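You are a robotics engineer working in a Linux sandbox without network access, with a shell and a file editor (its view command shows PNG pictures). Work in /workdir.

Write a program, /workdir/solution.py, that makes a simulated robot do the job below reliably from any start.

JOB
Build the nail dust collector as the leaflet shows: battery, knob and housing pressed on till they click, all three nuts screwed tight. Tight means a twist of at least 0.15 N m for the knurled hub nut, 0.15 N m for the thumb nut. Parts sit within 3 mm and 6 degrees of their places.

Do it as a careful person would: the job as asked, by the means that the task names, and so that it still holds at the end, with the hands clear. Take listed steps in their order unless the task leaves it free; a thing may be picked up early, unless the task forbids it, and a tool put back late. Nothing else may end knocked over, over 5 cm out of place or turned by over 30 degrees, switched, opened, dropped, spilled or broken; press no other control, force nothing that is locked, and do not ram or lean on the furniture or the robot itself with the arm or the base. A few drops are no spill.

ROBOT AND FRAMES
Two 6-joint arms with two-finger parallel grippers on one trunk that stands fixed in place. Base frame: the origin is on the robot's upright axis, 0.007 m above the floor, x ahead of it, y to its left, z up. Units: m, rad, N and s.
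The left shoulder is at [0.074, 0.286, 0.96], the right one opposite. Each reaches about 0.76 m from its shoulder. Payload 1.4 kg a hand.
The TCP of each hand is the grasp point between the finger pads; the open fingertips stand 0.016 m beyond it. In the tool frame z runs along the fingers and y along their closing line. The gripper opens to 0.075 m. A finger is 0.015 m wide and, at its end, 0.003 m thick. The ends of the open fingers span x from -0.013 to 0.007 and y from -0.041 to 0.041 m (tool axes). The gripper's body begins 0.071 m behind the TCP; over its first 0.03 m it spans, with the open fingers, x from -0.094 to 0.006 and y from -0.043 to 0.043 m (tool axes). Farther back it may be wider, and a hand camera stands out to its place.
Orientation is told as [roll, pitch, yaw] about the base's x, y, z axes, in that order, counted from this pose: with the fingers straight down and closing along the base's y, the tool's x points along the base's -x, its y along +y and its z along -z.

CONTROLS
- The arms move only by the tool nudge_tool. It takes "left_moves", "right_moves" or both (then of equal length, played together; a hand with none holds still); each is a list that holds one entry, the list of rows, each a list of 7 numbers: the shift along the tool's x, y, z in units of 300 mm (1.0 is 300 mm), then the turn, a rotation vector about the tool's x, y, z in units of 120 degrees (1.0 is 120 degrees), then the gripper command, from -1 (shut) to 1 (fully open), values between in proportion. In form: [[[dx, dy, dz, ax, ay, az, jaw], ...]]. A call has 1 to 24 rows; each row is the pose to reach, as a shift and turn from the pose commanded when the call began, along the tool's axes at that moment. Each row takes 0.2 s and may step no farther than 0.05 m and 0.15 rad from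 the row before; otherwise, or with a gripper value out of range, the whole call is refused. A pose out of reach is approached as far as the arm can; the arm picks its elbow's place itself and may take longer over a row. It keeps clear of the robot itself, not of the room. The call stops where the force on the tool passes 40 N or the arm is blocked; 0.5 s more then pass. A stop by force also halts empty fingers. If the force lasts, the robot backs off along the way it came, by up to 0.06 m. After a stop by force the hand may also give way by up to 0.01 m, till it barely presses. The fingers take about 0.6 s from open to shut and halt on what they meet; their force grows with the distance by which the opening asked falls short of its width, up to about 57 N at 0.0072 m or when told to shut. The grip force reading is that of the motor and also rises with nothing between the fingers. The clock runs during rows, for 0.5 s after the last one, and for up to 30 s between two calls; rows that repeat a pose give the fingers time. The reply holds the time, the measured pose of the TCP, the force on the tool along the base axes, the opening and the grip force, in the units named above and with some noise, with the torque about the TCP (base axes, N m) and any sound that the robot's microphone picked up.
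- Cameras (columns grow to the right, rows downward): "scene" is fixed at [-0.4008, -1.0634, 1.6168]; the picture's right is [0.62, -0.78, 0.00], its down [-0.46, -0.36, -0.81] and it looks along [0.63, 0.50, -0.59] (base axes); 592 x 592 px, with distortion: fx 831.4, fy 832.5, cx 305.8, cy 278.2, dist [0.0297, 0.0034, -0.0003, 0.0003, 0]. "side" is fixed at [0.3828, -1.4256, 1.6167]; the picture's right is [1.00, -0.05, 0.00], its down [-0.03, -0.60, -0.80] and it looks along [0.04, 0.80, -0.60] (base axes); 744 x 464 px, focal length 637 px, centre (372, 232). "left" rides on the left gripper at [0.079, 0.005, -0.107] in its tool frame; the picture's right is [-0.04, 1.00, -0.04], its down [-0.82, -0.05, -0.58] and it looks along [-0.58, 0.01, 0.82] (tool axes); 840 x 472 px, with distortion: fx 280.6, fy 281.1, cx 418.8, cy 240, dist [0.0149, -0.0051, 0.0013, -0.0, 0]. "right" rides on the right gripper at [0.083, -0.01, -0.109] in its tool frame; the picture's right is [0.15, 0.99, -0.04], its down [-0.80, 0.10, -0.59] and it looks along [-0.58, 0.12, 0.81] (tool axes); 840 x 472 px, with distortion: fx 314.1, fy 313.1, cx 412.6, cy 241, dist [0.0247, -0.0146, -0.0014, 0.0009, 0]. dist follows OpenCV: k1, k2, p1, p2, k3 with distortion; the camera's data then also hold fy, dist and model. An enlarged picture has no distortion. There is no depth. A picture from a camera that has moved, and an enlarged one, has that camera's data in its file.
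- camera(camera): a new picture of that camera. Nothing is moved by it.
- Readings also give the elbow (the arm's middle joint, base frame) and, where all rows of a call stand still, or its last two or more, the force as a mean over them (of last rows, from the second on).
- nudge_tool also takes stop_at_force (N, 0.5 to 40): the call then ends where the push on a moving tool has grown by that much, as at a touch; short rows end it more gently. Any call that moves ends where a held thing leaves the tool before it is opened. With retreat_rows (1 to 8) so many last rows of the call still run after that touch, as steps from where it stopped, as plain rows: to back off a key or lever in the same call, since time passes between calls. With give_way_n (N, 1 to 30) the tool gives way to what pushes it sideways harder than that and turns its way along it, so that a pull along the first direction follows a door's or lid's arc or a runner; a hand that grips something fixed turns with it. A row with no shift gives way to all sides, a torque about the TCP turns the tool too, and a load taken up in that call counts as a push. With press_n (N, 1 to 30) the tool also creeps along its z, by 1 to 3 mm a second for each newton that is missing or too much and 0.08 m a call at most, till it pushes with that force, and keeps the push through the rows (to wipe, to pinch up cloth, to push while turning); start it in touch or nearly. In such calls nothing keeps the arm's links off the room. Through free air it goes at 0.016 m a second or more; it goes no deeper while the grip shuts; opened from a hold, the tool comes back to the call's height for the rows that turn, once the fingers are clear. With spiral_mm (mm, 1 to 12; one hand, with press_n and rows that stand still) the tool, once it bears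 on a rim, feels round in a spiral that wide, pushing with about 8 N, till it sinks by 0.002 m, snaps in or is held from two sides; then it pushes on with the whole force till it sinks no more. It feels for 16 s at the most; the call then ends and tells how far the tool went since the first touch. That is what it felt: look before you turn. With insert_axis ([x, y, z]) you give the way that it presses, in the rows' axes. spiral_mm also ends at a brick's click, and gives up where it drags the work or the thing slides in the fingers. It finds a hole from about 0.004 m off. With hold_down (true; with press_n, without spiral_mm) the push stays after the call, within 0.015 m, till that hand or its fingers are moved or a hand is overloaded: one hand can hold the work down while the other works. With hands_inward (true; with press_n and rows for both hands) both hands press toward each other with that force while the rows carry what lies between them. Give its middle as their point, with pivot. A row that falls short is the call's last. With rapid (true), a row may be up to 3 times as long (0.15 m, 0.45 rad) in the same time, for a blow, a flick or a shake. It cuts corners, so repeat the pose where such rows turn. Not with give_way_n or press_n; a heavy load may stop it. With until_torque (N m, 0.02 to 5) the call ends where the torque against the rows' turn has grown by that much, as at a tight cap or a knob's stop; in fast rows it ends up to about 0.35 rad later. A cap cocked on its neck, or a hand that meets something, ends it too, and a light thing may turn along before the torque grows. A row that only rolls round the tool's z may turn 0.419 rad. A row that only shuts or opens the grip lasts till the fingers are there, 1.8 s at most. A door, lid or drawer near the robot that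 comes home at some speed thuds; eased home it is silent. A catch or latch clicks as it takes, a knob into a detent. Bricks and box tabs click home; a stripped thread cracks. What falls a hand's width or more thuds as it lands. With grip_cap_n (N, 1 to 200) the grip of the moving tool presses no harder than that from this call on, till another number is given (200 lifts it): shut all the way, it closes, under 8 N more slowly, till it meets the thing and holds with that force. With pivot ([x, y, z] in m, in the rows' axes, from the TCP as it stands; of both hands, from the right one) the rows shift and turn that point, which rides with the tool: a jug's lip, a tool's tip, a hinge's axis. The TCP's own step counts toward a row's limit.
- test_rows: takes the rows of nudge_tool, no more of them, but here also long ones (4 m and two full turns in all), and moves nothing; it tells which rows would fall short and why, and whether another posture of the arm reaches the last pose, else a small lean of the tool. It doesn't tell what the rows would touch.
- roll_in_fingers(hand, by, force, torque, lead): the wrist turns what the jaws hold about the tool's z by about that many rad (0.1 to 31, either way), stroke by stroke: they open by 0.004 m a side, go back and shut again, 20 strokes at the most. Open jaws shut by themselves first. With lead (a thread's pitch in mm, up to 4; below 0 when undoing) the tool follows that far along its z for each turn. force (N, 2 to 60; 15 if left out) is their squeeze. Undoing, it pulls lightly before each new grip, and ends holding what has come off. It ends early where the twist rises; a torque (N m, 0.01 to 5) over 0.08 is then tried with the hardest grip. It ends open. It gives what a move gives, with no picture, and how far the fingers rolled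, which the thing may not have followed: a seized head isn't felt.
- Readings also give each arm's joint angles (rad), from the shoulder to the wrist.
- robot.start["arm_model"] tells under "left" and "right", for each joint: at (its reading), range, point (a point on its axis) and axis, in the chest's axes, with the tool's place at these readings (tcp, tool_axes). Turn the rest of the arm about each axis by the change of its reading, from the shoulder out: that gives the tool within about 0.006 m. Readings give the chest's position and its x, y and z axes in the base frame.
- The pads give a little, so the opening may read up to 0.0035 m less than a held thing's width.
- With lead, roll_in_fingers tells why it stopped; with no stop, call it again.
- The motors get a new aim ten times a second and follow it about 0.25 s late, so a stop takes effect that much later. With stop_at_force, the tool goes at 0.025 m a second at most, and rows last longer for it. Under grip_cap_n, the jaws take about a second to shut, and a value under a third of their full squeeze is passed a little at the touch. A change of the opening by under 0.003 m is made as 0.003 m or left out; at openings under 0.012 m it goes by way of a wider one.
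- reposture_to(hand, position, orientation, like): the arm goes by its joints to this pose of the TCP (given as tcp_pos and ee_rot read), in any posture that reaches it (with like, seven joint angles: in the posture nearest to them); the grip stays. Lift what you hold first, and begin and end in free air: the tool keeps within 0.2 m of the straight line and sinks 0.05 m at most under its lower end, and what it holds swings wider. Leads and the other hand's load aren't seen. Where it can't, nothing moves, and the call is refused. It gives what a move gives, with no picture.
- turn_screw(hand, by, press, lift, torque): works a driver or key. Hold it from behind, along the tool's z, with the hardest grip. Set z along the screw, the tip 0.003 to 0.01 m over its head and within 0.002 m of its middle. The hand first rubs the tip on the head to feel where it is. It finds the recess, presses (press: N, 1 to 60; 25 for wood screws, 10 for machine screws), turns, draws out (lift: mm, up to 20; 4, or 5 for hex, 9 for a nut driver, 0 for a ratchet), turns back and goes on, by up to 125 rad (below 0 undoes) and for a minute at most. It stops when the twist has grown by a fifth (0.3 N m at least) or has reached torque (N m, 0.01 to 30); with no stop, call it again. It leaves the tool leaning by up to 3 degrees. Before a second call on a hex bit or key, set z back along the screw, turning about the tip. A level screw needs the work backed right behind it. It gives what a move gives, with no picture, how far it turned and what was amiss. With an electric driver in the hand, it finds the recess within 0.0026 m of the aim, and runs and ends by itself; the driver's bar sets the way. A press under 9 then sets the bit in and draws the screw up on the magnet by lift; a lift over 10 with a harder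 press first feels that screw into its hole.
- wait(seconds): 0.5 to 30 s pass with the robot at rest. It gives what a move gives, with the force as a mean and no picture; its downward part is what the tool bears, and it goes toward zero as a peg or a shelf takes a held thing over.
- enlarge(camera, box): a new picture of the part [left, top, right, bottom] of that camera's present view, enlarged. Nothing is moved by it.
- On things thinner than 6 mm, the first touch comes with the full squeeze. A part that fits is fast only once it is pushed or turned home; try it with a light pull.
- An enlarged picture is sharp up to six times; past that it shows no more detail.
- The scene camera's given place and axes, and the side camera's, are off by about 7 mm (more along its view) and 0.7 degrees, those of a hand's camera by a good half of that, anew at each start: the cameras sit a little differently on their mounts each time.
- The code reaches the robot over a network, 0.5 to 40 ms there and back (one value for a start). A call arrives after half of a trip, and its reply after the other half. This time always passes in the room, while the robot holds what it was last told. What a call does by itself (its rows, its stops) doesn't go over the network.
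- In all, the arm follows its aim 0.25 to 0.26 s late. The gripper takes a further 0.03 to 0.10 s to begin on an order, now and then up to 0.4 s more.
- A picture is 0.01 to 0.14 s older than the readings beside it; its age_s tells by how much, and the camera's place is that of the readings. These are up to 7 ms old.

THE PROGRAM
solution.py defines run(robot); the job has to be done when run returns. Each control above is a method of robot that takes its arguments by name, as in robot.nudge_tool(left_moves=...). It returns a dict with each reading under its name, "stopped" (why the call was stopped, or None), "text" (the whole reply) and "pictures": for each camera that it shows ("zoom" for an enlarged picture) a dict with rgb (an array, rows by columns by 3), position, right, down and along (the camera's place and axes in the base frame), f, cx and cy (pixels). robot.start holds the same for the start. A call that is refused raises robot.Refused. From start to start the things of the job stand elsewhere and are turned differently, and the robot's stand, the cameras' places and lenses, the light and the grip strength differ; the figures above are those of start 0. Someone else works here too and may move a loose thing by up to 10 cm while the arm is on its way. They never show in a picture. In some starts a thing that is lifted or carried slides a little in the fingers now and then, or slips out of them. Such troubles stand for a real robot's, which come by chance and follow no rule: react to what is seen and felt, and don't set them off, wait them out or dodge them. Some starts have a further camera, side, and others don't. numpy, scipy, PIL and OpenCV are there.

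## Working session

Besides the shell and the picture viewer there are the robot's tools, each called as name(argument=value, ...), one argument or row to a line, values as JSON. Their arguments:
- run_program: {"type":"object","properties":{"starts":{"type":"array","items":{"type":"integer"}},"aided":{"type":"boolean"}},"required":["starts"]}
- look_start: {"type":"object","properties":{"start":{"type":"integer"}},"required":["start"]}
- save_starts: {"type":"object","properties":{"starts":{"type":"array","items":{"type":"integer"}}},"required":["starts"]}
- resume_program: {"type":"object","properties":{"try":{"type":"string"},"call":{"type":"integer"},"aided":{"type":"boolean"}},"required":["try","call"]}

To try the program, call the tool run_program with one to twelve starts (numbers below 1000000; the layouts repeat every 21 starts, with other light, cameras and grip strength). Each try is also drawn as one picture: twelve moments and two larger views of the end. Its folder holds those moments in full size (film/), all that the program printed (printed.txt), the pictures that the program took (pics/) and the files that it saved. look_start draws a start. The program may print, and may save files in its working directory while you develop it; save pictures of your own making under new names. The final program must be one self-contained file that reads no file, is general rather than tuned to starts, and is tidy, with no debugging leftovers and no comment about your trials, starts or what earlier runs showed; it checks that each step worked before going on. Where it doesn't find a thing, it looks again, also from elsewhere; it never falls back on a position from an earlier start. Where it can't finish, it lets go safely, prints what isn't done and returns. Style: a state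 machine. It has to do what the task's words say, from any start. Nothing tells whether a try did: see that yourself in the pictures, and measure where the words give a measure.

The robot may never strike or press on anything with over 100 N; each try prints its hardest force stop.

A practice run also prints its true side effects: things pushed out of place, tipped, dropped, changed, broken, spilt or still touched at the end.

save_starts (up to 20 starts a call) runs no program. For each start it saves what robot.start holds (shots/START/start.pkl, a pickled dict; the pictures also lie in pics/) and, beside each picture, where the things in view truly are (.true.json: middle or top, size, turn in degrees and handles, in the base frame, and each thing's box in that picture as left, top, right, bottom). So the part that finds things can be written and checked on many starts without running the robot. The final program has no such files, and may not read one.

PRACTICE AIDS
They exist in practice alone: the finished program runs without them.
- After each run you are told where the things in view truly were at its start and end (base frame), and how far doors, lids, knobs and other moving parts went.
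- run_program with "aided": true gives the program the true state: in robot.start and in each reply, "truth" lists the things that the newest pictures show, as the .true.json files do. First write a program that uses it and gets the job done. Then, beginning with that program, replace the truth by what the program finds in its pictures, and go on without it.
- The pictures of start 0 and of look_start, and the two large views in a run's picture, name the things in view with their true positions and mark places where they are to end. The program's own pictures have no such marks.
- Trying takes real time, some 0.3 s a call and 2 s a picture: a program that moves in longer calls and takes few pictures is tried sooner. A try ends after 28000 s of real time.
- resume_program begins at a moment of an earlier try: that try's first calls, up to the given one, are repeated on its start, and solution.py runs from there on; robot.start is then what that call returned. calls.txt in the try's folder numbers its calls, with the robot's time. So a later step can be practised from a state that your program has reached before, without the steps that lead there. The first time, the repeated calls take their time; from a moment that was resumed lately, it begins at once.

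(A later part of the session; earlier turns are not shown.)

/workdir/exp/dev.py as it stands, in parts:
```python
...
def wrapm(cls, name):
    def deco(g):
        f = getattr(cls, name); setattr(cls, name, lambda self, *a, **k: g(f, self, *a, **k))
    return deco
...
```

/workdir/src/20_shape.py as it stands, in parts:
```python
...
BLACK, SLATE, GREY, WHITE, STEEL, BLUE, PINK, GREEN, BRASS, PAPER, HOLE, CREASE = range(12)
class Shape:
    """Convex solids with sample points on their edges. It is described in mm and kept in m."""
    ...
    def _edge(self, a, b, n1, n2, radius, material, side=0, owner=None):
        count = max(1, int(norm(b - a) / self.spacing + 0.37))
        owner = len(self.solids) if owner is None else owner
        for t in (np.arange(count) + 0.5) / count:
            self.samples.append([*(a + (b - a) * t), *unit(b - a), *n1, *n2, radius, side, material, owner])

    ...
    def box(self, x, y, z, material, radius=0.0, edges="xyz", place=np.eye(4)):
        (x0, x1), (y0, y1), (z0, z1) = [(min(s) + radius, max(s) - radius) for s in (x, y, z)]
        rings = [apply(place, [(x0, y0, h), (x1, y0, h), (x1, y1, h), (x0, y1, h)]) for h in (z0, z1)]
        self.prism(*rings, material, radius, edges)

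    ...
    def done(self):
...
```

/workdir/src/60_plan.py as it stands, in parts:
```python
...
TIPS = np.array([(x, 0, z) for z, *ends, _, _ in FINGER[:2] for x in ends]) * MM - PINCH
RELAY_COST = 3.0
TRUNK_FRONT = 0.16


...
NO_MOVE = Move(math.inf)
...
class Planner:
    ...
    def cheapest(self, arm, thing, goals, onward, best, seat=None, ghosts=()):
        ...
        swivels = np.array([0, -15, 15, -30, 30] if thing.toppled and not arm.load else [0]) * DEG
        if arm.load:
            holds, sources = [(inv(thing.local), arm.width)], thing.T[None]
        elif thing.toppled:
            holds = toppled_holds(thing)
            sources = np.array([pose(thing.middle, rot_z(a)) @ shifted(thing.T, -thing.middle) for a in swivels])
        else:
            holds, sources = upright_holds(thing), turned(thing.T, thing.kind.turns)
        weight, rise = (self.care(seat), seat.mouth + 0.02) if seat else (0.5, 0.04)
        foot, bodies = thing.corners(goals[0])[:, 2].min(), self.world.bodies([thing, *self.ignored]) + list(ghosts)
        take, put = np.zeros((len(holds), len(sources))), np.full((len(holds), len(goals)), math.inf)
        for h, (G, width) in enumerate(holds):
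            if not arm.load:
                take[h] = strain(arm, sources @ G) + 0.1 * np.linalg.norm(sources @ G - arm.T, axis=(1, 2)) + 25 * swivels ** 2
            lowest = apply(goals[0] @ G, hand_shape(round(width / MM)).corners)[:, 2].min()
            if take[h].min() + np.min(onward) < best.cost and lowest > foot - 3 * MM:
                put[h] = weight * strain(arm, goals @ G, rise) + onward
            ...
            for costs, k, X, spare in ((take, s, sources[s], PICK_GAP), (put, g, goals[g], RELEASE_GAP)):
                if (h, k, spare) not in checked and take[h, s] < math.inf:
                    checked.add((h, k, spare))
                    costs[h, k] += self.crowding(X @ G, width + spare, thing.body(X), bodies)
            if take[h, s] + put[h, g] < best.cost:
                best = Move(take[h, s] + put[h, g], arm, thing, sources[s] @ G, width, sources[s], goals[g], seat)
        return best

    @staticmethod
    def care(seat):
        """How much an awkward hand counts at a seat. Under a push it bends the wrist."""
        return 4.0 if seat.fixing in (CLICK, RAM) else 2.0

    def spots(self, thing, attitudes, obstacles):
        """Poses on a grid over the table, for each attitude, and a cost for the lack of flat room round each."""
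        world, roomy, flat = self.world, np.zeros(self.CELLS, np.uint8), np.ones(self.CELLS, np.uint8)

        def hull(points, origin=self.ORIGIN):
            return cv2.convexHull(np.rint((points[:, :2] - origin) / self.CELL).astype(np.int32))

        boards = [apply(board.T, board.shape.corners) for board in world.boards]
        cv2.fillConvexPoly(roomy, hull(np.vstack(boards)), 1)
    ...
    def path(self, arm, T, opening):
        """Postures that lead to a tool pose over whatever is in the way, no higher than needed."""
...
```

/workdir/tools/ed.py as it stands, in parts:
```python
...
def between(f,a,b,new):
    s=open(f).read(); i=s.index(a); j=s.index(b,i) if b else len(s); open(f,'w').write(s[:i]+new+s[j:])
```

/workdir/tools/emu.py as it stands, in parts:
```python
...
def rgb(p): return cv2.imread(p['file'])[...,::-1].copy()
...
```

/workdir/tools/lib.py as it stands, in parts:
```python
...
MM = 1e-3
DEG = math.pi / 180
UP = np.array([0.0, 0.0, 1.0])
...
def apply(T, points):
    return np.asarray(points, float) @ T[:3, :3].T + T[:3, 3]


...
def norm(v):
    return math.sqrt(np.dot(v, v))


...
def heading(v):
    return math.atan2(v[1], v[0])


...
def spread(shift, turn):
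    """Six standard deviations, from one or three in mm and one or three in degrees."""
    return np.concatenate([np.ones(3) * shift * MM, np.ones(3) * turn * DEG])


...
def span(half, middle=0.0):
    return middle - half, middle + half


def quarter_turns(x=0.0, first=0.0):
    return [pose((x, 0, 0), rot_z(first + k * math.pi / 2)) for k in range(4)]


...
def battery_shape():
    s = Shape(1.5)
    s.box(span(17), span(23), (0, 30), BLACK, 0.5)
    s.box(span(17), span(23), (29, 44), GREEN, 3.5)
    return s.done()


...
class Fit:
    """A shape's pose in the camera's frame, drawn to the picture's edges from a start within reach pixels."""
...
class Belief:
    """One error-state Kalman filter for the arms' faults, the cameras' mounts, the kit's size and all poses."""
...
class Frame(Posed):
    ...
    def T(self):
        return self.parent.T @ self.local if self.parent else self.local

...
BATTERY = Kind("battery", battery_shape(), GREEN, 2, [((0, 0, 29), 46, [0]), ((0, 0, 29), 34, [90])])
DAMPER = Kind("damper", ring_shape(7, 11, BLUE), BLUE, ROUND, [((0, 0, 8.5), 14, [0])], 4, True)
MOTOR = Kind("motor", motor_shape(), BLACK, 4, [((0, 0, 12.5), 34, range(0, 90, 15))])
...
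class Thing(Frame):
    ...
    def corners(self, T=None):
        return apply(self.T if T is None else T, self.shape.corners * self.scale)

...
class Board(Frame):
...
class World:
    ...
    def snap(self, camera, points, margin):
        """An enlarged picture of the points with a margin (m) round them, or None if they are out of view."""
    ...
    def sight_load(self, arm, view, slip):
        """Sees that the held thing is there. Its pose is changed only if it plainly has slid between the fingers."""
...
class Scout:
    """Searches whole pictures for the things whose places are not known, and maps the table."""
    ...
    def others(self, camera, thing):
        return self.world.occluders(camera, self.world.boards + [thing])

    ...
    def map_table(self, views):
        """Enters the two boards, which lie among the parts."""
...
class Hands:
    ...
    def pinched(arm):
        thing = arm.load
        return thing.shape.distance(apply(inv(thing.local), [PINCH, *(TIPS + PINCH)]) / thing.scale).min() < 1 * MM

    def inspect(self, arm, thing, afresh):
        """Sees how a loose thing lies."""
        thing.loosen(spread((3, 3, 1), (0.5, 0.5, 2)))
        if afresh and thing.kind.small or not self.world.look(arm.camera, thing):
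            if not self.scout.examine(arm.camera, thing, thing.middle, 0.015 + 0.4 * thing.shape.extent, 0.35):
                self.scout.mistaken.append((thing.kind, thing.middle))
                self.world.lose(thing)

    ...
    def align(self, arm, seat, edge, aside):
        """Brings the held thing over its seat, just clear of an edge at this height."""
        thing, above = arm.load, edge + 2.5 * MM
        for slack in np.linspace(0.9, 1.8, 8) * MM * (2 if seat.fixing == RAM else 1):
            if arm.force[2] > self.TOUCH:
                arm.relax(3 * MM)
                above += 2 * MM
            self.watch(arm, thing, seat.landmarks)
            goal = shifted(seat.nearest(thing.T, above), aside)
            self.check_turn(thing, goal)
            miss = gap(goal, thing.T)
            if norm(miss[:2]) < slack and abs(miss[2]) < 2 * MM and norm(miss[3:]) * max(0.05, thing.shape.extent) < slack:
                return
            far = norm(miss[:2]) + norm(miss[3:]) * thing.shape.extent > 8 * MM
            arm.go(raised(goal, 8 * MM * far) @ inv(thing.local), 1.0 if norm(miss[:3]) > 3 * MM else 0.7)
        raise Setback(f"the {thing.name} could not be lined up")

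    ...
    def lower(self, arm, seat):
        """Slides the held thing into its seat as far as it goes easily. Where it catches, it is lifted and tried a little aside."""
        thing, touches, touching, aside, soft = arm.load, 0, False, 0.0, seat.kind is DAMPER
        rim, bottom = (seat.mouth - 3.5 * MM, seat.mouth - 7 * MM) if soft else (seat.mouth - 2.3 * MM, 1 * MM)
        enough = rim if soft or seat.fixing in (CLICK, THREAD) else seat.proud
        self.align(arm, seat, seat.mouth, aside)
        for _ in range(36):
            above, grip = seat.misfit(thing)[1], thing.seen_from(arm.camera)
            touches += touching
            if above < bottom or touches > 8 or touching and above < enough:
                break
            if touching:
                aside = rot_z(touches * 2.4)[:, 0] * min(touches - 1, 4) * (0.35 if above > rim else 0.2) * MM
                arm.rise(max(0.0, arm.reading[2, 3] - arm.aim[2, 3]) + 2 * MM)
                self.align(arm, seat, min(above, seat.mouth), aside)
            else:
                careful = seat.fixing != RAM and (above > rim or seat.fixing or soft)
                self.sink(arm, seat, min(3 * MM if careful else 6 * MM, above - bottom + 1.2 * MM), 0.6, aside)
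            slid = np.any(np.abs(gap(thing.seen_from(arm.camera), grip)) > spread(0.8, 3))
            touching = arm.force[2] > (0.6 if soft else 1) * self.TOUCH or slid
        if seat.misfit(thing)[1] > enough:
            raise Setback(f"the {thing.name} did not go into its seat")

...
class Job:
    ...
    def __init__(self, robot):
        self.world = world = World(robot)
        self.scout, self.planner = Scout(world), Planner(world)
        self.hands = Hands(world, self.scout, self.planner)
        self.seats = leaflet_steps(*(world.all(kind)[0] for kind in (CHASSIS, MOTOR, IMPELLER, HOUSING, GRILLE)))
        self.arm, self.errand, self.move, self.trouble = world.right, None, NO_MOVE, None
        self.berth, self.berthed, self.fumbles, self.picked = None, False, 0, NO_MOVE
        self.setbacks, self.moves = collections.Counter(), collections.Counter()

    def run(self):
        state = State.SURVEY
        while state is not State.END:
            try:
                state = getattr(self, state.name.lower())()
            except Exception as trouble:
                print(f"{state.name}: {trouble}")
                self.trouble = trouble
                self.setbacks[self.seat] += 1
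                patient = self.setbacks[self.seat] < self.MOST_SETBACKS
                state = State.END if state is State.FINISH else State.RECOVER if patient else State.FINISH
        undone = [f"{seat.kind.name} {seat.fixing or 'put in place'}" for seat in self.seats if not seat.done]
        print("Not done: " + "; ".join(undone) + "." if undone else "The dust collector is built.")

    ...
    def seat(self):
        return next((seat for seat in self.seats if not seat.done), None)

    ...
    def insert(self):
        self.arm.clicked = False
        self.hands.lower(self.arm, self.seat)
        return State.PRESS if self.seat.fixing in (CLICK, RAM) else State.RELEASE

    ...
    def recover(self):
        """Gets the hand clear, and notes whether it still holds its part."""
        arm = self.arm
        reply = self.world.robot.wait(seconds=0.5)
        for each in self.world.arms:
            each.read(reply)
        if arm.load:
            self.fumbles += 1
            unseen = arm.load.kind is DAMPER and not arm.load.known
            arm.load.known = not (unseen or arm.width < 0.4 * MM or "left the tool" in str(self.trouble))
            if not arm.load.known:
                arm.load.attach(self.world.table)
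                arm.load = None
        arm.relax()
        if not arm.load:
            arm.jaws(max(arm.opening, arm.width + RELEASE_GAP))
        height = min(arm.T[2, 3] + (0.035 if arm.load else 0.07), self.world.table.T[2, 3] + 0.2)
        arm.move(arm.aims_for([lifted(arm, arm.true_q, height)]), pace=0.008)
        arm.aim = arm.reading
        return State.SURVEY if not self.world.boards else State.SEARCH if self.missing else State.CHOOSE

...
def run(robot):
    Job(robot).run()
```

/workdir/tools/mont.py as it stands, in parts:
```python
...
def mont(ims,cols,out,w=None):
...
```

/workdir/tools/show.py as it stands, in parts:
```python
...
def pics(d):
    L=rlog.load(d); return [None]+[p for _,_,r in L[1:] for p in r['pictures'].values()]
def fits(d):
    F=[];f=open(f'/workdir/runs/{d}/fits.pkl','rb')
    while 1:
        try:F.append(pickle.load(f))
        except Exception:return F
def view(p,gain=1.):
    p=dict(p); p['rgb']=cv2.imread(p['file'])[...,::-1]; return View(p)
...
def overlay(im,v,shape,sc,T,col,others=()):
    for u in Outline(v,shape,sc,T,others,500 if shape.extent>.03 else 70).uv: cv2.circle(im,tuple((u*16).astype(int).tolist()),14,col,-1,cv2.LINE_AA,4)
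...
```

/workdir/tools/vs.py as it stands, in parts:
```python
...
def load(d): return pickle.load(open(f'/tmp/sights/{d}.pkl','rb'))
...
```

View /tmp/m.png

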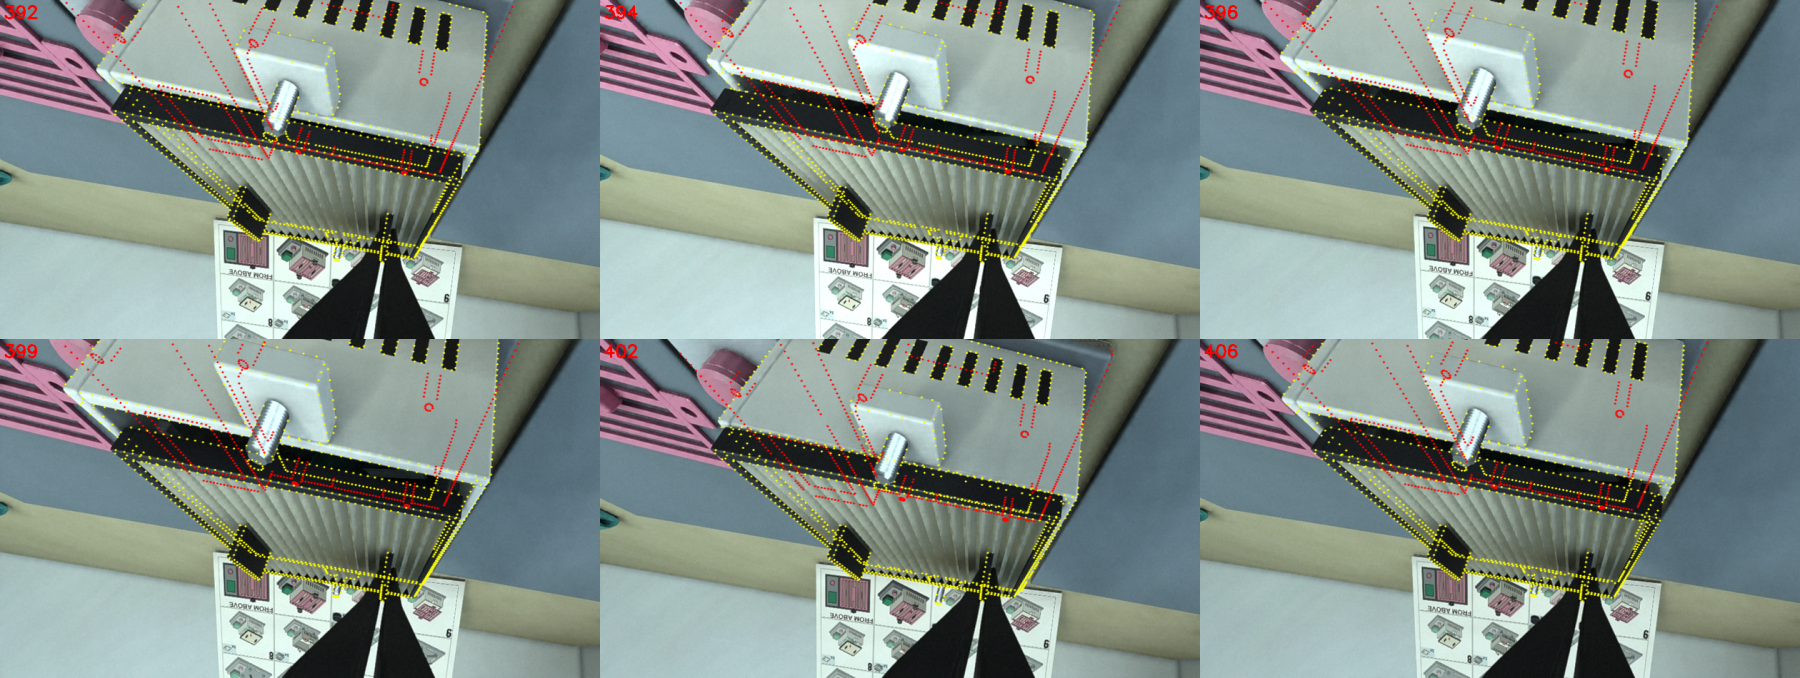

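```bash
cd /workdir && for f in runs/019_*/my.txt runs/020_*/my.txt; do grep -B1 "STATE release damper" $f | grep fit | sed 's/.*fit \[ *//' | awk '{printf "%s ", $3}'; grep -m1 -o "scale [0-9.]*" $f; done; grep -c . runs/020_start127/calls.txt; ./lg 020_127 1100 1348 'STATE|CALL' | cut -c1-150 | head -40
```

```text
scale 0.952
scale 1.012
10.3 13.3 13.5 12.6 scale 0.952
13.2 11.9 11.4 scale 0.927
13.6 13.8 16.3 11.1 scale 0.937
14.8 15.2 14.9 14.7 scale 1.020
17.4 13.7 17.5 16.9 12.9 12.4 scale 0.959
scale 0.947
scale 0.929
scale 0.945
13.8 13.7 14. 13.5 scale 1.010
scale 0.956
1348
1100 p434  STATE grasp thumb nut 
1106 p436  STATE carry thumb nut thumb nut right cost 1.3 seat r 0.44 tilt 19 w 20 
1107 p436  STATE insert thumb nut 
1122 p444  STATE release thumb nut 
1127 p445  STATE check thumb nut 
1127 p445  STATE choose thumb nut scale 0.956 cpu 127 real 2477 
1127 p445  STATE screw thumb nut 
1226 p461  CALL nudge_tool | stopped in row 16 (right hand): the torque grew by the amount asked; the commanded pose is now the measured one {} 
1232 p462  CALL nudge_tool | stopped in row 3 (right hand): the torque grew by the amount asked; the commanded pose is now the measured one {} 
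1235 p462  STATE choose thumb nut scale 0.956 cpu 135 real 2912 
1235 p462  STATE approach thumb nut thumb nut right cost 4.3 seat r 0.62 tilt 35 w 22 
1239 p464  STATE grasp thumb nut 
1245 p466  STATE carry thumb nut thumb nut right cost 2.5 seat r 0.62 tilt 34 w 21 
1246 p466  STATE insert thumb nut 
1257 p472  STATE release thumb nut 
1262 p473  STATE check thumb nut 
1262 p473  STATE choose thumb nut scale 0.955 cpu 138 real 2956 
1262 p473  STATE screw thumb nut 
1336 p484  CALL nudge_tool | stopped in row 16 (right hand): the torque grew by the amount asked; the commanded pose is now the measured one {} 
1342 p485  CALL nudge_tool | stopped in row 2 (right hand): the torque grew by the amount asked; the commanded pose is now the measured one {} 
1345 p485  STATE choose None scale 0.956 cpu 144 real 3443 
1345 p485  STATE finish None scale 0.956 cpu 144 real 3443 
```

```bash
cd /workdir && export OMP_NUM_THREADS=1; cat > /tmp/e.py <<'E'
import sys; sys.path.insert(0,'tools'); from ed import *
f='src/60_plan.py'
between(f,'    @staticmethod\n    def care','    def spots','')
sub(f,'self.care(seat)','CARE',0)
sub(f,'RELAY_COST = 3.0\n','RELAY_COST = 3.0\nCARE = 5.0  # An awkward hand counts more at a seat: it sees the seat badly, and a push bends its wrist.\n')
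f='src/70_hands.py'
sub(f,'(seat.mouth - 3.5 * MM, seat.mouth - 7 * MM)','(seat.mouth - 5.5 * MM, seat.mouth - 7 * MM)')
sub(f,'''(0.35 if above > rim else 0.2) * MM''','''(0.7 if soft else 0.35 if above > rim else 0.2) * MM''')
sub(f,'self.align(arm, seat, min(above, seat.mouth), aside)','self.align(arm, seat, seat.mouth if above > rim else above, aside)')
sub(f,'arm.load, edge + 2.5 * MM','arm.load, edge + 3 * MM')
f='src/80_job.py'
between(f,'            unseen = arm.load','            if not arm.load.known','''            arm.load.known = self.hands.still_holds(arm)
''')
sub(f,'self.arm, self.errand, self.move, self.trouble = world.right, None, NO_MOVE, None','self.arm, self.errand, self.move = world.right, None, NO_MOVE')
sub(f,'                self.trouble = trouble\n','')
f='src/70_hands.py'
sub(f,'''    def inspect(self''','''    def still_holds(self, arm):
        """The fingers' gap tells this of a hard thing; a soft one has to be seen."""
        if arm.load.kind is not DAMPER:
            return arm.width > 0.4 * MM
        return self.world.sight_load(arm, self.world.snap(arm.camera, arm.load.corners(), 0.03), 3) and self.pinched(arm)

    def inspect(self''')
E
python /tmp/e.py; ./b exp/dev.py; cat > /tmp/t.py <<'E'
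import sys,glob,pickle,types; sys.path.insert(0,'/workdir/tools')
from lib import *
for f in sorted(glob.glob('/tmp/votes/0*')):
    D=pickle.load(open(f,'rb')); w=types.SimpleNamespace(belief=Belief(),boards=[],table=None,things=[types.SimpleNamespace(middle=m,known=1,scaled=1,kind=MOTOR) for n,m in D['middles']])
    Board.lay=lambda s,t,l,T:setattr(s,'local',T); s=Scout(w); s.votes=lambda v,a:D['votes']; s.map_table(None)
    print(f[-12:],[(b.T[:2,3].round(3).tolist(),round(b.half*2,3),round(heading(b.T[:3,0])/DEG)) for b in w.boards],[(t['centre'][:2],t['size'][0],t['yaw']) for t in D['truth'] if 'board' in t['name']])
E
python /tmp/t.py | sed 's/np.float64//g'
cat > /tmp/t2.py <<'E'
import sys; sys.path.insert(0,'/workdir/tools')
import replay,cv2,math,time; from show import overlay; from mont import mont
ims=[]
def hook(S):
    @S.wrapm(S.Scout,'guesses')
    def _(f,self,camera,view,thing,place,radius,best=1):
        if thing.kind is S.BATTERY and best>1 and S.REC.pics in want:
            import lib; old=S.BATTERY.attitudes; S.BATTERY.attitudes=lib.BATTERY.attitudes; t=time.time()
            F=[S.Fit(view,thing.shape,thing.scale,T,T,S.np.diag(S.spread(20,6)**2),self.others(camera,thing),r) for _,T,r in f(self,camera,view,thing,place,radius,best)]; S.BATTERY.attitudes=old
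            b=max(F,key=lambda x:x.score*min(1,x.share/.8)); print(S.REC.pics,[round(x.score,2) for x in F],round(b.share,2),round(time.time()-t,1),'roll',round(S.heading((camera.T@b.T)[2])/S.DEG))
            im=view.rgb[...,::-1].astype('uint8').copy(); overlay(im,view,thing.shape,thing.scale,b.T,(0,255,255)); ims.append(cv2.resize(im,(840,474)))
        return f(self,camera,view,thing,place,radius,best)
for d,n,want in (('020_start129',165,(17,18,107,108,110)),('020_start144',46,(35,37))): replay.run(f'/workdir/runs/{d}/solution.py',d,n,hook)
mont(ims,3,'/tmp/m.png',640)
E
python /tmp/t2.py
```

```text
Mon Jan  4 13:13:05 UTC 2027
tart1013.pkl [([0.46, -0.339], (0.287), -18), ([0.495, 0.206], (0.29), -6)] [([0.467, -0.345], 0.292, -108.0)]
tart1016.pkl [([0.362, -0.557], (0.31), -18), ([0.482, 0.006], (0.312), -13)] [([0.366, -0.564], 0.313, -108.0)]
start128.pkl [([0.406, -0.472], (0.31), -11), ([0.513, 0.069], (0.311), -11)] [([0.418, -0.472], 0.311, -101.0)]
start130.pkl [([0.498, -0.45], (0.291), 15), ([0.417, 0.087], (0.292), 9)] [([0.408, 0.078], 0.291, -82.0)]
start132.pkl [([0.51, -0.399], (0.297), -4), ([0.562, 0.137], (0.298), -8)] [([0.512, -0.393], 0.295, -94.0)]
start139.pkl [([0.42, -0.526], (0.276), 1), ([0.543, 0.046], (0.278), -9)] [([0.425, -0.535], 0.278, -89.0)]
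start127.pkl [([0.599, -0.438], (0.311), 7), ([0.535, 0.116], (0.313), 6)] [([0.534, 0.112], 0.312, -84.0)]
start129.pkl [([0.384, -0.354], (0.306), -11), ([0.484, 0.183], (0.308), -10)] [([0.384, -0.36], 0.308, -102.0)]
start133.pkl [([0.514, 0.12], (0.308), -1), ([0.509, -0.464], (0.306), -6)] [([0.517, -0.468], 0.307, -96.0)]
start136.pkl [([0.55, -0.363], (0.28), 11), ([0.465, 0.163], (0.281), 14)] [([0.464, 0.163], 0.282, -75.0)]
start140.pkl [([0.508, -0.464], (0.294), -6), ([0.561, 0.079], (0.295), -6)] [([0.507, -0.466], 0.296, -96.0)]
start144.pkl [([0.57, -0.342], (0.273), 0), ([0.548, 0.183], (0.274), 9)] [([0.546, 0.182], 0.276, -81.0)]
17 [0.48, 0.46, 0.41, 0.47, 0.52, 0.32, 0.41] 0.83 0.5 roll 20
18 [0.53, 0.53, 0.79, 0.57, 0.41, 0.75, 0.35] 0.67 0.5 roll 22
APPROACH: the battery is not where it was expected
CHOOSE: no battery is in sight and in reach
107 [0.78, 0.54, 0.66, 0.51, 0.78, 0.35, 0.51] 0.67 0.8 roll -168
108 [0.34, 0.75, 0.58, 0.57, 0.6, 0.56, 0.49] 0.75 0.9 roll 20
110 [0.62, 0.44, 0.39, 0.49, 0.33, 0.46, 0.44] 0.71 1.0 roll 20
APPROACH: the battery is not where it was expected
stop at 166
quit
35 [0.6, 0.59, 0.46, 0.41, 0.54, 0.38, 0.42] 0.75 0.9 roll 178
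37 [0.62, 0.61, 0.82, 0.53, 0.32, 0.38, 0.39] 0.6 0.9 roll 10
stop at 47
quit
```

View /tmp/m.png

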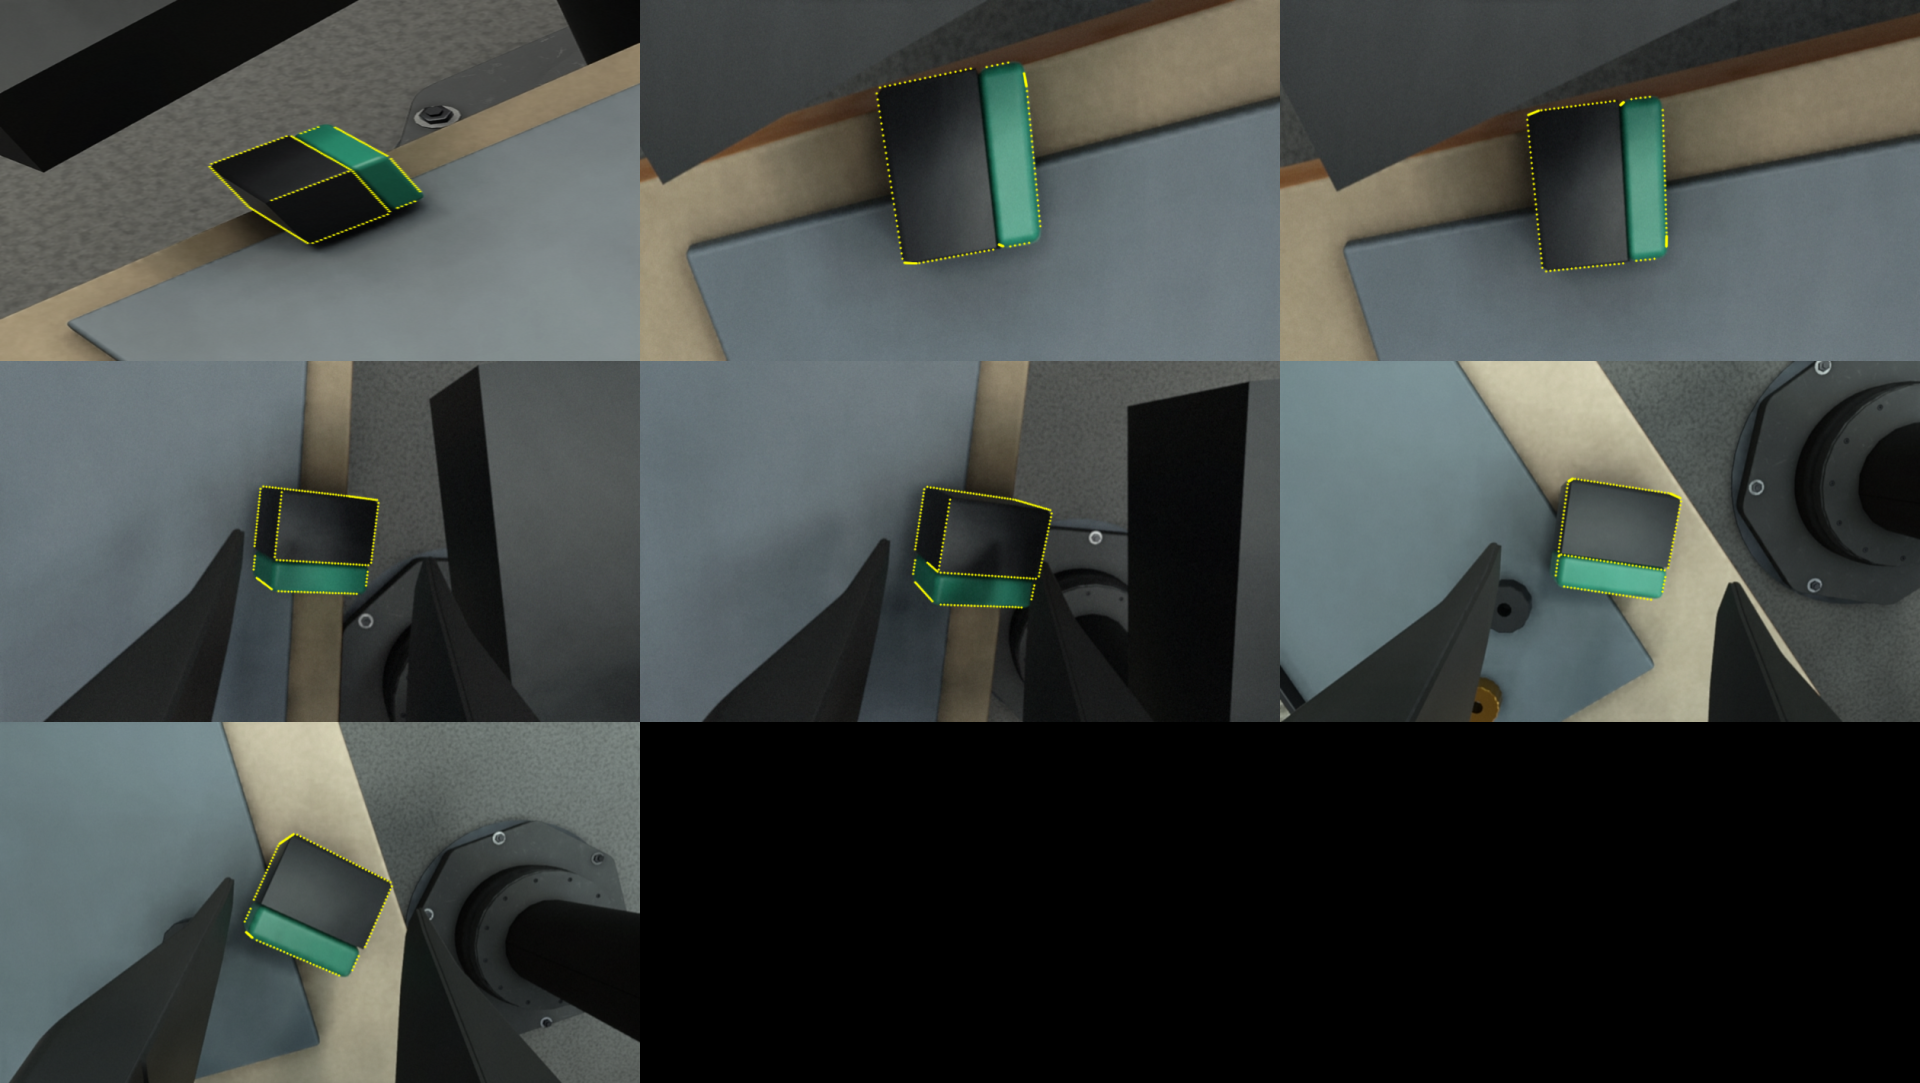

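```bash
cd /workdir && sed -n 1,135p src/20_shape.py; export OMP_NUM_THREADS=1; ./lg 020_127 150 215 'sight . batt|exam . batt' | cut -c1-60 | head -12
```

```text
# ---------------------------------------------------------------- shapes made of convex solids

BLACK, SLATE, GREY, WHITE, STEEL, BLUE, PINK, GREEN, BRASS, PAPER, HOLE, CREASE = range(12)


class Shape:
    """Convex solids with sample points on their edges. It is described in mm and kept in m."""

    def __init__(self, spacing, creases=True):
        self.spacing, self.creases = spacing, creases
        self.solids, self.samples = [], []

    def _edge(self, a, b, n1, n2, radius, material, side=0, owner=None):
        count = max(1, int(norm(b - a) / self.spacing + 0.37))
        owner = len(self.solids) if owner is None else owner
        for t in (np.arange(count) + 0.5) / count:
            self.samples.append([*(a + (b - a) * t), *unit(b - a), *n1, *n2, radius, side, material, owner])

    @staticmethod
    def _faces(low, high):
        """Outward normals of the sides, the bottom and the top between two rings, and a point of each."""
        sides = np.cross(np.roll(low + high, -1, 0) - low - high, np.roll(high - low, -1, 0) + high - low)
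        normals = unit(np.vstack([sides] + [np.cross(r[1] - r[0], r[2] - r[1]) for r in (low, high)]))
        points = np.vstack([(np.roll(low + high, -1, 0) + low + high) / 4, low.mean(0), high.mean(0)])
        normals *= np.sign(np.sum(normals * (points - (low + high).mean(0) / 2), 1))[:, None]
        return normals, points

    def _solid(self, low, high, material, grow=0.0):
        normals, points = self._faces(low, high)
        corners = np.vstack([low, high])
        corners = corners + grow * np.sign(corners - corners.mean(0))
        self.solids.append((normals, np.sum(normals * points, 1) + grow, material, corners))

    def prism(self, low, high, material, radius=0.0, edges="xyz"):
        """Edges: x and y name alternate edges of both rings, t those of the top ring, z those between the rings."""
        low, high = np.array(low, float), np.array(high, float)
        n, _ = self._faces(low, high)
        count = len(low)
        for i in range(count):
            j = (i + 1) % count
            if "xy"[i % 2] in edges:
                self._edge(low[i], low[j], n[i], n[-2], radius, material)
            if "xy"[i % 2] in edges or "t" in edges:
                self._edge(high[i], high[j], n[i], n[-1], radius, material)
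            if "z" in edges:
                self._edge(low[j], high[j], n[i], n[j], radius, material)
        self._solid(low, high, material, radius)

    def box(self, x, y, z, material, radius=0.0, edges="xyz", place=np.eye(4)):
        (x0, x1), (y0, y1), (z0, z1) = [(min(s) + radius, max(s) - radius) for s in (x, y, z)]
        rings = [apply(place, [(x0, y0, h), (x1, y0, h), (x1, y1, h), (x0, y1, h)]) for h in (z0, z1)]
        self.prism(*rings, material, radius, edges)

    def _rim(self, centre, radius, flat, outward, material, bevel=0.0, owner=None):
        count = max(12, int(2 * math.pi * radius / self.spacing + 0.37))
        for a in np.arange(count) * 2 * math.pi / count:
            R = rot_z(a)
            p = np.array(centre, float) + R[:, 0] * (radius - bevel) - UP * flat * bevel
            self._edge(p - R[:, 1] * 0.01, p + R[:, 1] * 0.01, UP * flat, R @ outward, bevel, material, owner=owner)

    def cylinder(self, x, y, z, radius, material, top_radius=None, edges="btz", bevel=0.0):
        """Edges: b names the bottom rim, t the top rim, z the sides."""
        top_radius = top_radius or radius
        outward = unit([z[1] - z[0], 0, radius - top_radius])
        if "b" in edges:
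            self._rim((x, y, z[0]), radius, -1, outward, material, bevel)
        if "t" in edges:
            self._rim((x, y, z[1]), top_radius, 1, outward, material, bevel)
        if "z" in edges:
            for side in (-1, 1):
                self._edge(np.array([x, y, z[0] + bevel]), np.array([x, y, z[1] - bevel]), UP, UP, radius, material, side)
        ring = np.array([rot_z(a)[:, 0] for a in np.arange(14) * math.pi / 7])
        self._solid(ring * radius + (x, y, z[0]), ring * top_radius + (x, y, z[1]), material)

    def pin(self, x, y, z):
        self.cylinder(x, y, (z[0], z[1] - 2), 3, STEEL, edges="z")
        self.cylinder(x, y, (z[1] - 2, z[1]), 3, STEEL, 1.7, edges="t")

    def hole(self, x, y, z, radius, facing=1, material=HOLE):
        self._rim((x, y, z), radius, facing, np.array([1.0, 0, 0]), material, owner=-1)

    def patch(self, x, y, z, material, place=np.eye(4)):
        """A rectangle drawn on a face that looks along z."""
        ring = apply(place, [(x[0], y[0], z), (x[1], y[0], z), (x[1], y[1], z), (x[0], y[1], z)])
        for a, b in zip(ring, np.roll(ring, -1, 0)):
            self._edge(a, b, place[:3, 2], unit((a + b) / 2 - ring.mean(0)), 0.0, material, owner=-1)

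    def add(self, other, place):
        R, first = place[:3, :3], len(self.solids)
        self.samples += [[*apply(place, s[:3]), *(np.reshape(s[3:12], (3, 3)) @ R.T).ravel(), *s[12:15],
                          s[15] + first * (s[15] >= 0)] for s in other.samples]
        self.solids += [(normals @ R.T, offsets + normals @ R.T @ place[:3, 3], material, apply(place, corners))
                        for normals, offsets, material, corners in other.solids]

    def done(self):
        s = np.array(self.samples).reshape(-1, 16)
        s = s[np.random.default_rng(0).permutation(len(s))]
        self.anchor, self.tangent, self.n1, self.n2 = s[:, 0:3] * MM, s[:, 3:6], s[:, 6:9], s[:, 9:12]
        self.radius, self.side = s[:, 12] * MM, s[:, 13]
        self.material, self.owner = s[:, 14].astype(int), s[:, 15].astype(int)
        self.normals = np.vstack([solid[0] for solid in self.solids])
        self.offsets = np.concatenate([solid[1] for solid in self.solids]) * MM
        self.first = np.cumsum([0] + [len(solid[1]) for solid in self.solids[:-1]])
        self.materials = np.array([solid[2] for solid in self.solids])
        self.corners = np.vstack([solid[3] for solid in self.solids]) * MM
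        self.low, self.high = self.corners.min(0), self.corners.max(0)
        self.middle = (self.low + self.high) / 2
        self.extent = np.linalg.norm(self.corners - self.middle, axis=1).max()
        self.probes = np.vstack([self.corners, self.anchor[:200]])
        return self

    def hits(self, eye, points):
        """For each solid and ray from the eye, where the ray enters: 1 is at its point, inf is a miss."""
        along = (self.normals @ (points - eye).T).astype(np.float32)
        along[np.abs(along) < 1e-9] = 1e-9
        t = (self.offsets - self.normals @ eye).astype(np.float32)[:, None] / along
        inward, outward = np.where(along < 0, t, -np.inf), np.where(along > 0, t, np.inf)
        spans = list(zip(self.first, [*self.first[1:], None]))
        enter = np.array([inward[a:b].max(0) for a, b in spans])
        leave = np.array([outward[a:b].min(0) for a, b in spans])
        return np.where((enter < leave) & (enter > 0), enter, np.inf)

    def distance(self, points):
        """How far at least the points are from the shape; below zero inside it."""
        beyond = points @ self.normals.T - self.offsets
        return np.maximum.reduceat(beyond, self.first, axis=1).min(1)

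    def outline(self, eye):
        """Edge points as seen from the eye: places, directions across the edge, materials, and which are in view."""
        ray = eye - self.anchor
        across = np.cross(self.tangent, ray)
        clear = np.linalg.norm(across, axis=1)
        across, ray = unit(across), unit(ray)
        f1, f2 = np.sum(self.n1 * ray, 1), np.sum(self.n2 * ray, 1)
157 p76  sight r battery NO 0.47 sh 0.53 su 6 [0. 0. 0. 0. 0
160 p78  sight r battery NO 0.48 sh 0.75 su 11 [0. 0. 0. 0. 
163 p80  sight r battery ok 0.51 sh 0.75 su 24 [0.8 -1.4 -1.
167 p81  sight r battery ok 0.61 sh 0.74 su 22 [1.5 0.1 1.4 
185 p85  sight r battery ok 0.87 sh 0.69 su 1 [0.1 0.4 -0.5 
187 p86  sight r battery ok 0.87 sh 0.69 su 2 [-0.3 -1.1 0.1
191 p87  sight r battery ok 0.72 sh 0.55 su 2 [-1.4 -0.2 0.5
```

```bash
cd /workdir && sed -n 136,146p src/20_shape.py; export OMP_NUM_THREADS=1; cat > /tmp/t3.py <<'E'
import sys,glob; sys.path.insert(0,'/workdir/tools')
from show import *
C=[]
for d in sorted(os.listdir('/workdir/runs')):
    if d>'017':
        P=pics(d); C+=[(d,P[f[0]],f) for f in fits(d) if f[1]=='battery' and f[5] and P[f[0]]['cam'] in('left','right') and norm(f[3][:3,3])<.25]
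C=C[::max(1,len(C)//40)]; print(len(C)); V=[view(p) for _,p,_ in C]
def make(zb,r1,r2,hx=17,hy=23,top=44,old=False,gx=0):
    s=Shape(1.5)
    if old: return battery_shape()
    s.box(span(hx),span(hy),(0,zb),BLACK,r1)
    s.box(span(hx+gx),span(hy+gx),(zb-r2,top),GREEN,r2,'tz')
    s.samples=[q for q in s.samples if not(q[14]==BLACK and abs(q[2]-zb+r1)<1e-6)]
    for k,pl in enumerate(quarter_turns()):
        a,b=(hx,hy) if k%2==0 else (hy,hx)
        s._edge(apply(pl,(a,-b+2,zb)),apply(pl,(a,b-2,zb)),pl[:3,0],-UP,0.,GREEN,owner=-1)
    return s.done()
def ev(sh,show=0):
    F=[]
    for v,(d,p,f) in zip(V,C):
        T=f[3]
        for _ in range(2): x=Fit(v,sh,f[2],T,T,np.diag(spread(5,5)**2),(),15); T=x.T
        F.append(x)
    if show:
        ims=[]
        for x,v,c in list(zip(F,V,C))[::4][:12]:
            im=v.rgb[...,::-1].astype('uint8').copy(); overlay(im,v,sh,c[2][2],x.T,(0,255,255)); cv2.putText(im,'%.2f'%x.score,(200,30),0,1,(0,0,255),2); ims.append(im[:,190:650])
        mont(ims,4,'/tmp/m.png',460)
    return np.percentile([x.score for x in F],[10,30,50,90]).round(2),np.mean([x.score for x in F]).round(3)
print('old',ev(make(0,0,0,old=True)))
for zb in (29.5,30,30.5,31): print(zb,ev(make(zb,.5,3.5),zb==30))
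for r1,r2 in ((1,3.5),(1.5,3.5),(.5,2.5),(.5,4.5)): print(r1,r2,ev(make(30,r1,r2)))
for k in (dict(gx=.5),dict(gx=-.5),dict(top=43.3),dict(top=44.7)): print(k,ev(make(30,.5,3.5,**k)))
E
python /tmp/t3.py
```

```text
        drawn, smooth = self.owner < 0, self.side != 0
        outward = np.where(drawn[:, None], self.n2, self.n1 + self.n2)
        across *= np.where(smooth, self.side, np.sign(np.sum(across * outward, 1) + 1e-9))[:, None]
        crease = ~drawn & ~smooth & (f1 > 0.15) & (f2 > 0.15) & (self.radius < 1.1 * MM)
        shown = np.where(drawn, f1 > 0.2, np.where(smooth, clear > 2.5 * self.radius, (f1 * f2 < 0) | crease))
        grazing = np.minimum(self.radius / np.maximum(clear, 1e-9), 0.9)[:, None]
        toward = unit(ray - self.tangent * np.sum(ray * self.tangent, 1)[:, None])
        points = self.anchor + self.radius[:, None] * np.where(
            crease[:, None], unit(outward), across * np.sqrt(1 - grazing ** 2) + toward * grazing)
        return points, across, np.where(crease, CREASE, self.material), shown

49
old (array([0.5 , 0.59, 0.65, 0.83]), np.float64(0.659))
29.5 (array([0.52, 0.6 , 0.65, 0.83]), np.float64(0.669))
30 (array([0.54, 0.6 , 0.67, 0.85]), np.float64(0.682))
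30.5 (array([0.52, 0.61, 0.67, 0.85]), np.float64(0.679))
31 (array([0.54, 0.62, 0.69, 0.85]), np.float64(0.694))
1 3.5 (array([0.53, 0.62, 0.68, 0.84]), np.float64(0.685))
1.5 3.5 (array([0.55, 0.6 , 0.7 , 0.84]), np.float64(0.694))
0.5 2.5 (array([0.56, 0.6 , 0.66, 0.83]), np.float64(0.679))
0.5 4.5 (array([0.54, 0.61, 0.66, 0.84]), np.float64(0.681))
{'gx': 0.5} (array([0.52, 0.62, 0.66, 0.75]), np.float64(0.655))
{'gx': -0.5} (array([0.5 , 0.61, 0.63, 0.74]), np.float64(0.636))
{'top': 43.3} (array([0.54, 0.62, 0.67, 0.85]), np.float64(0.693))
{'top': 44.7} (array([0.54, 0.59, 0.64, 0.8 ]), np.float64(0.657))
```

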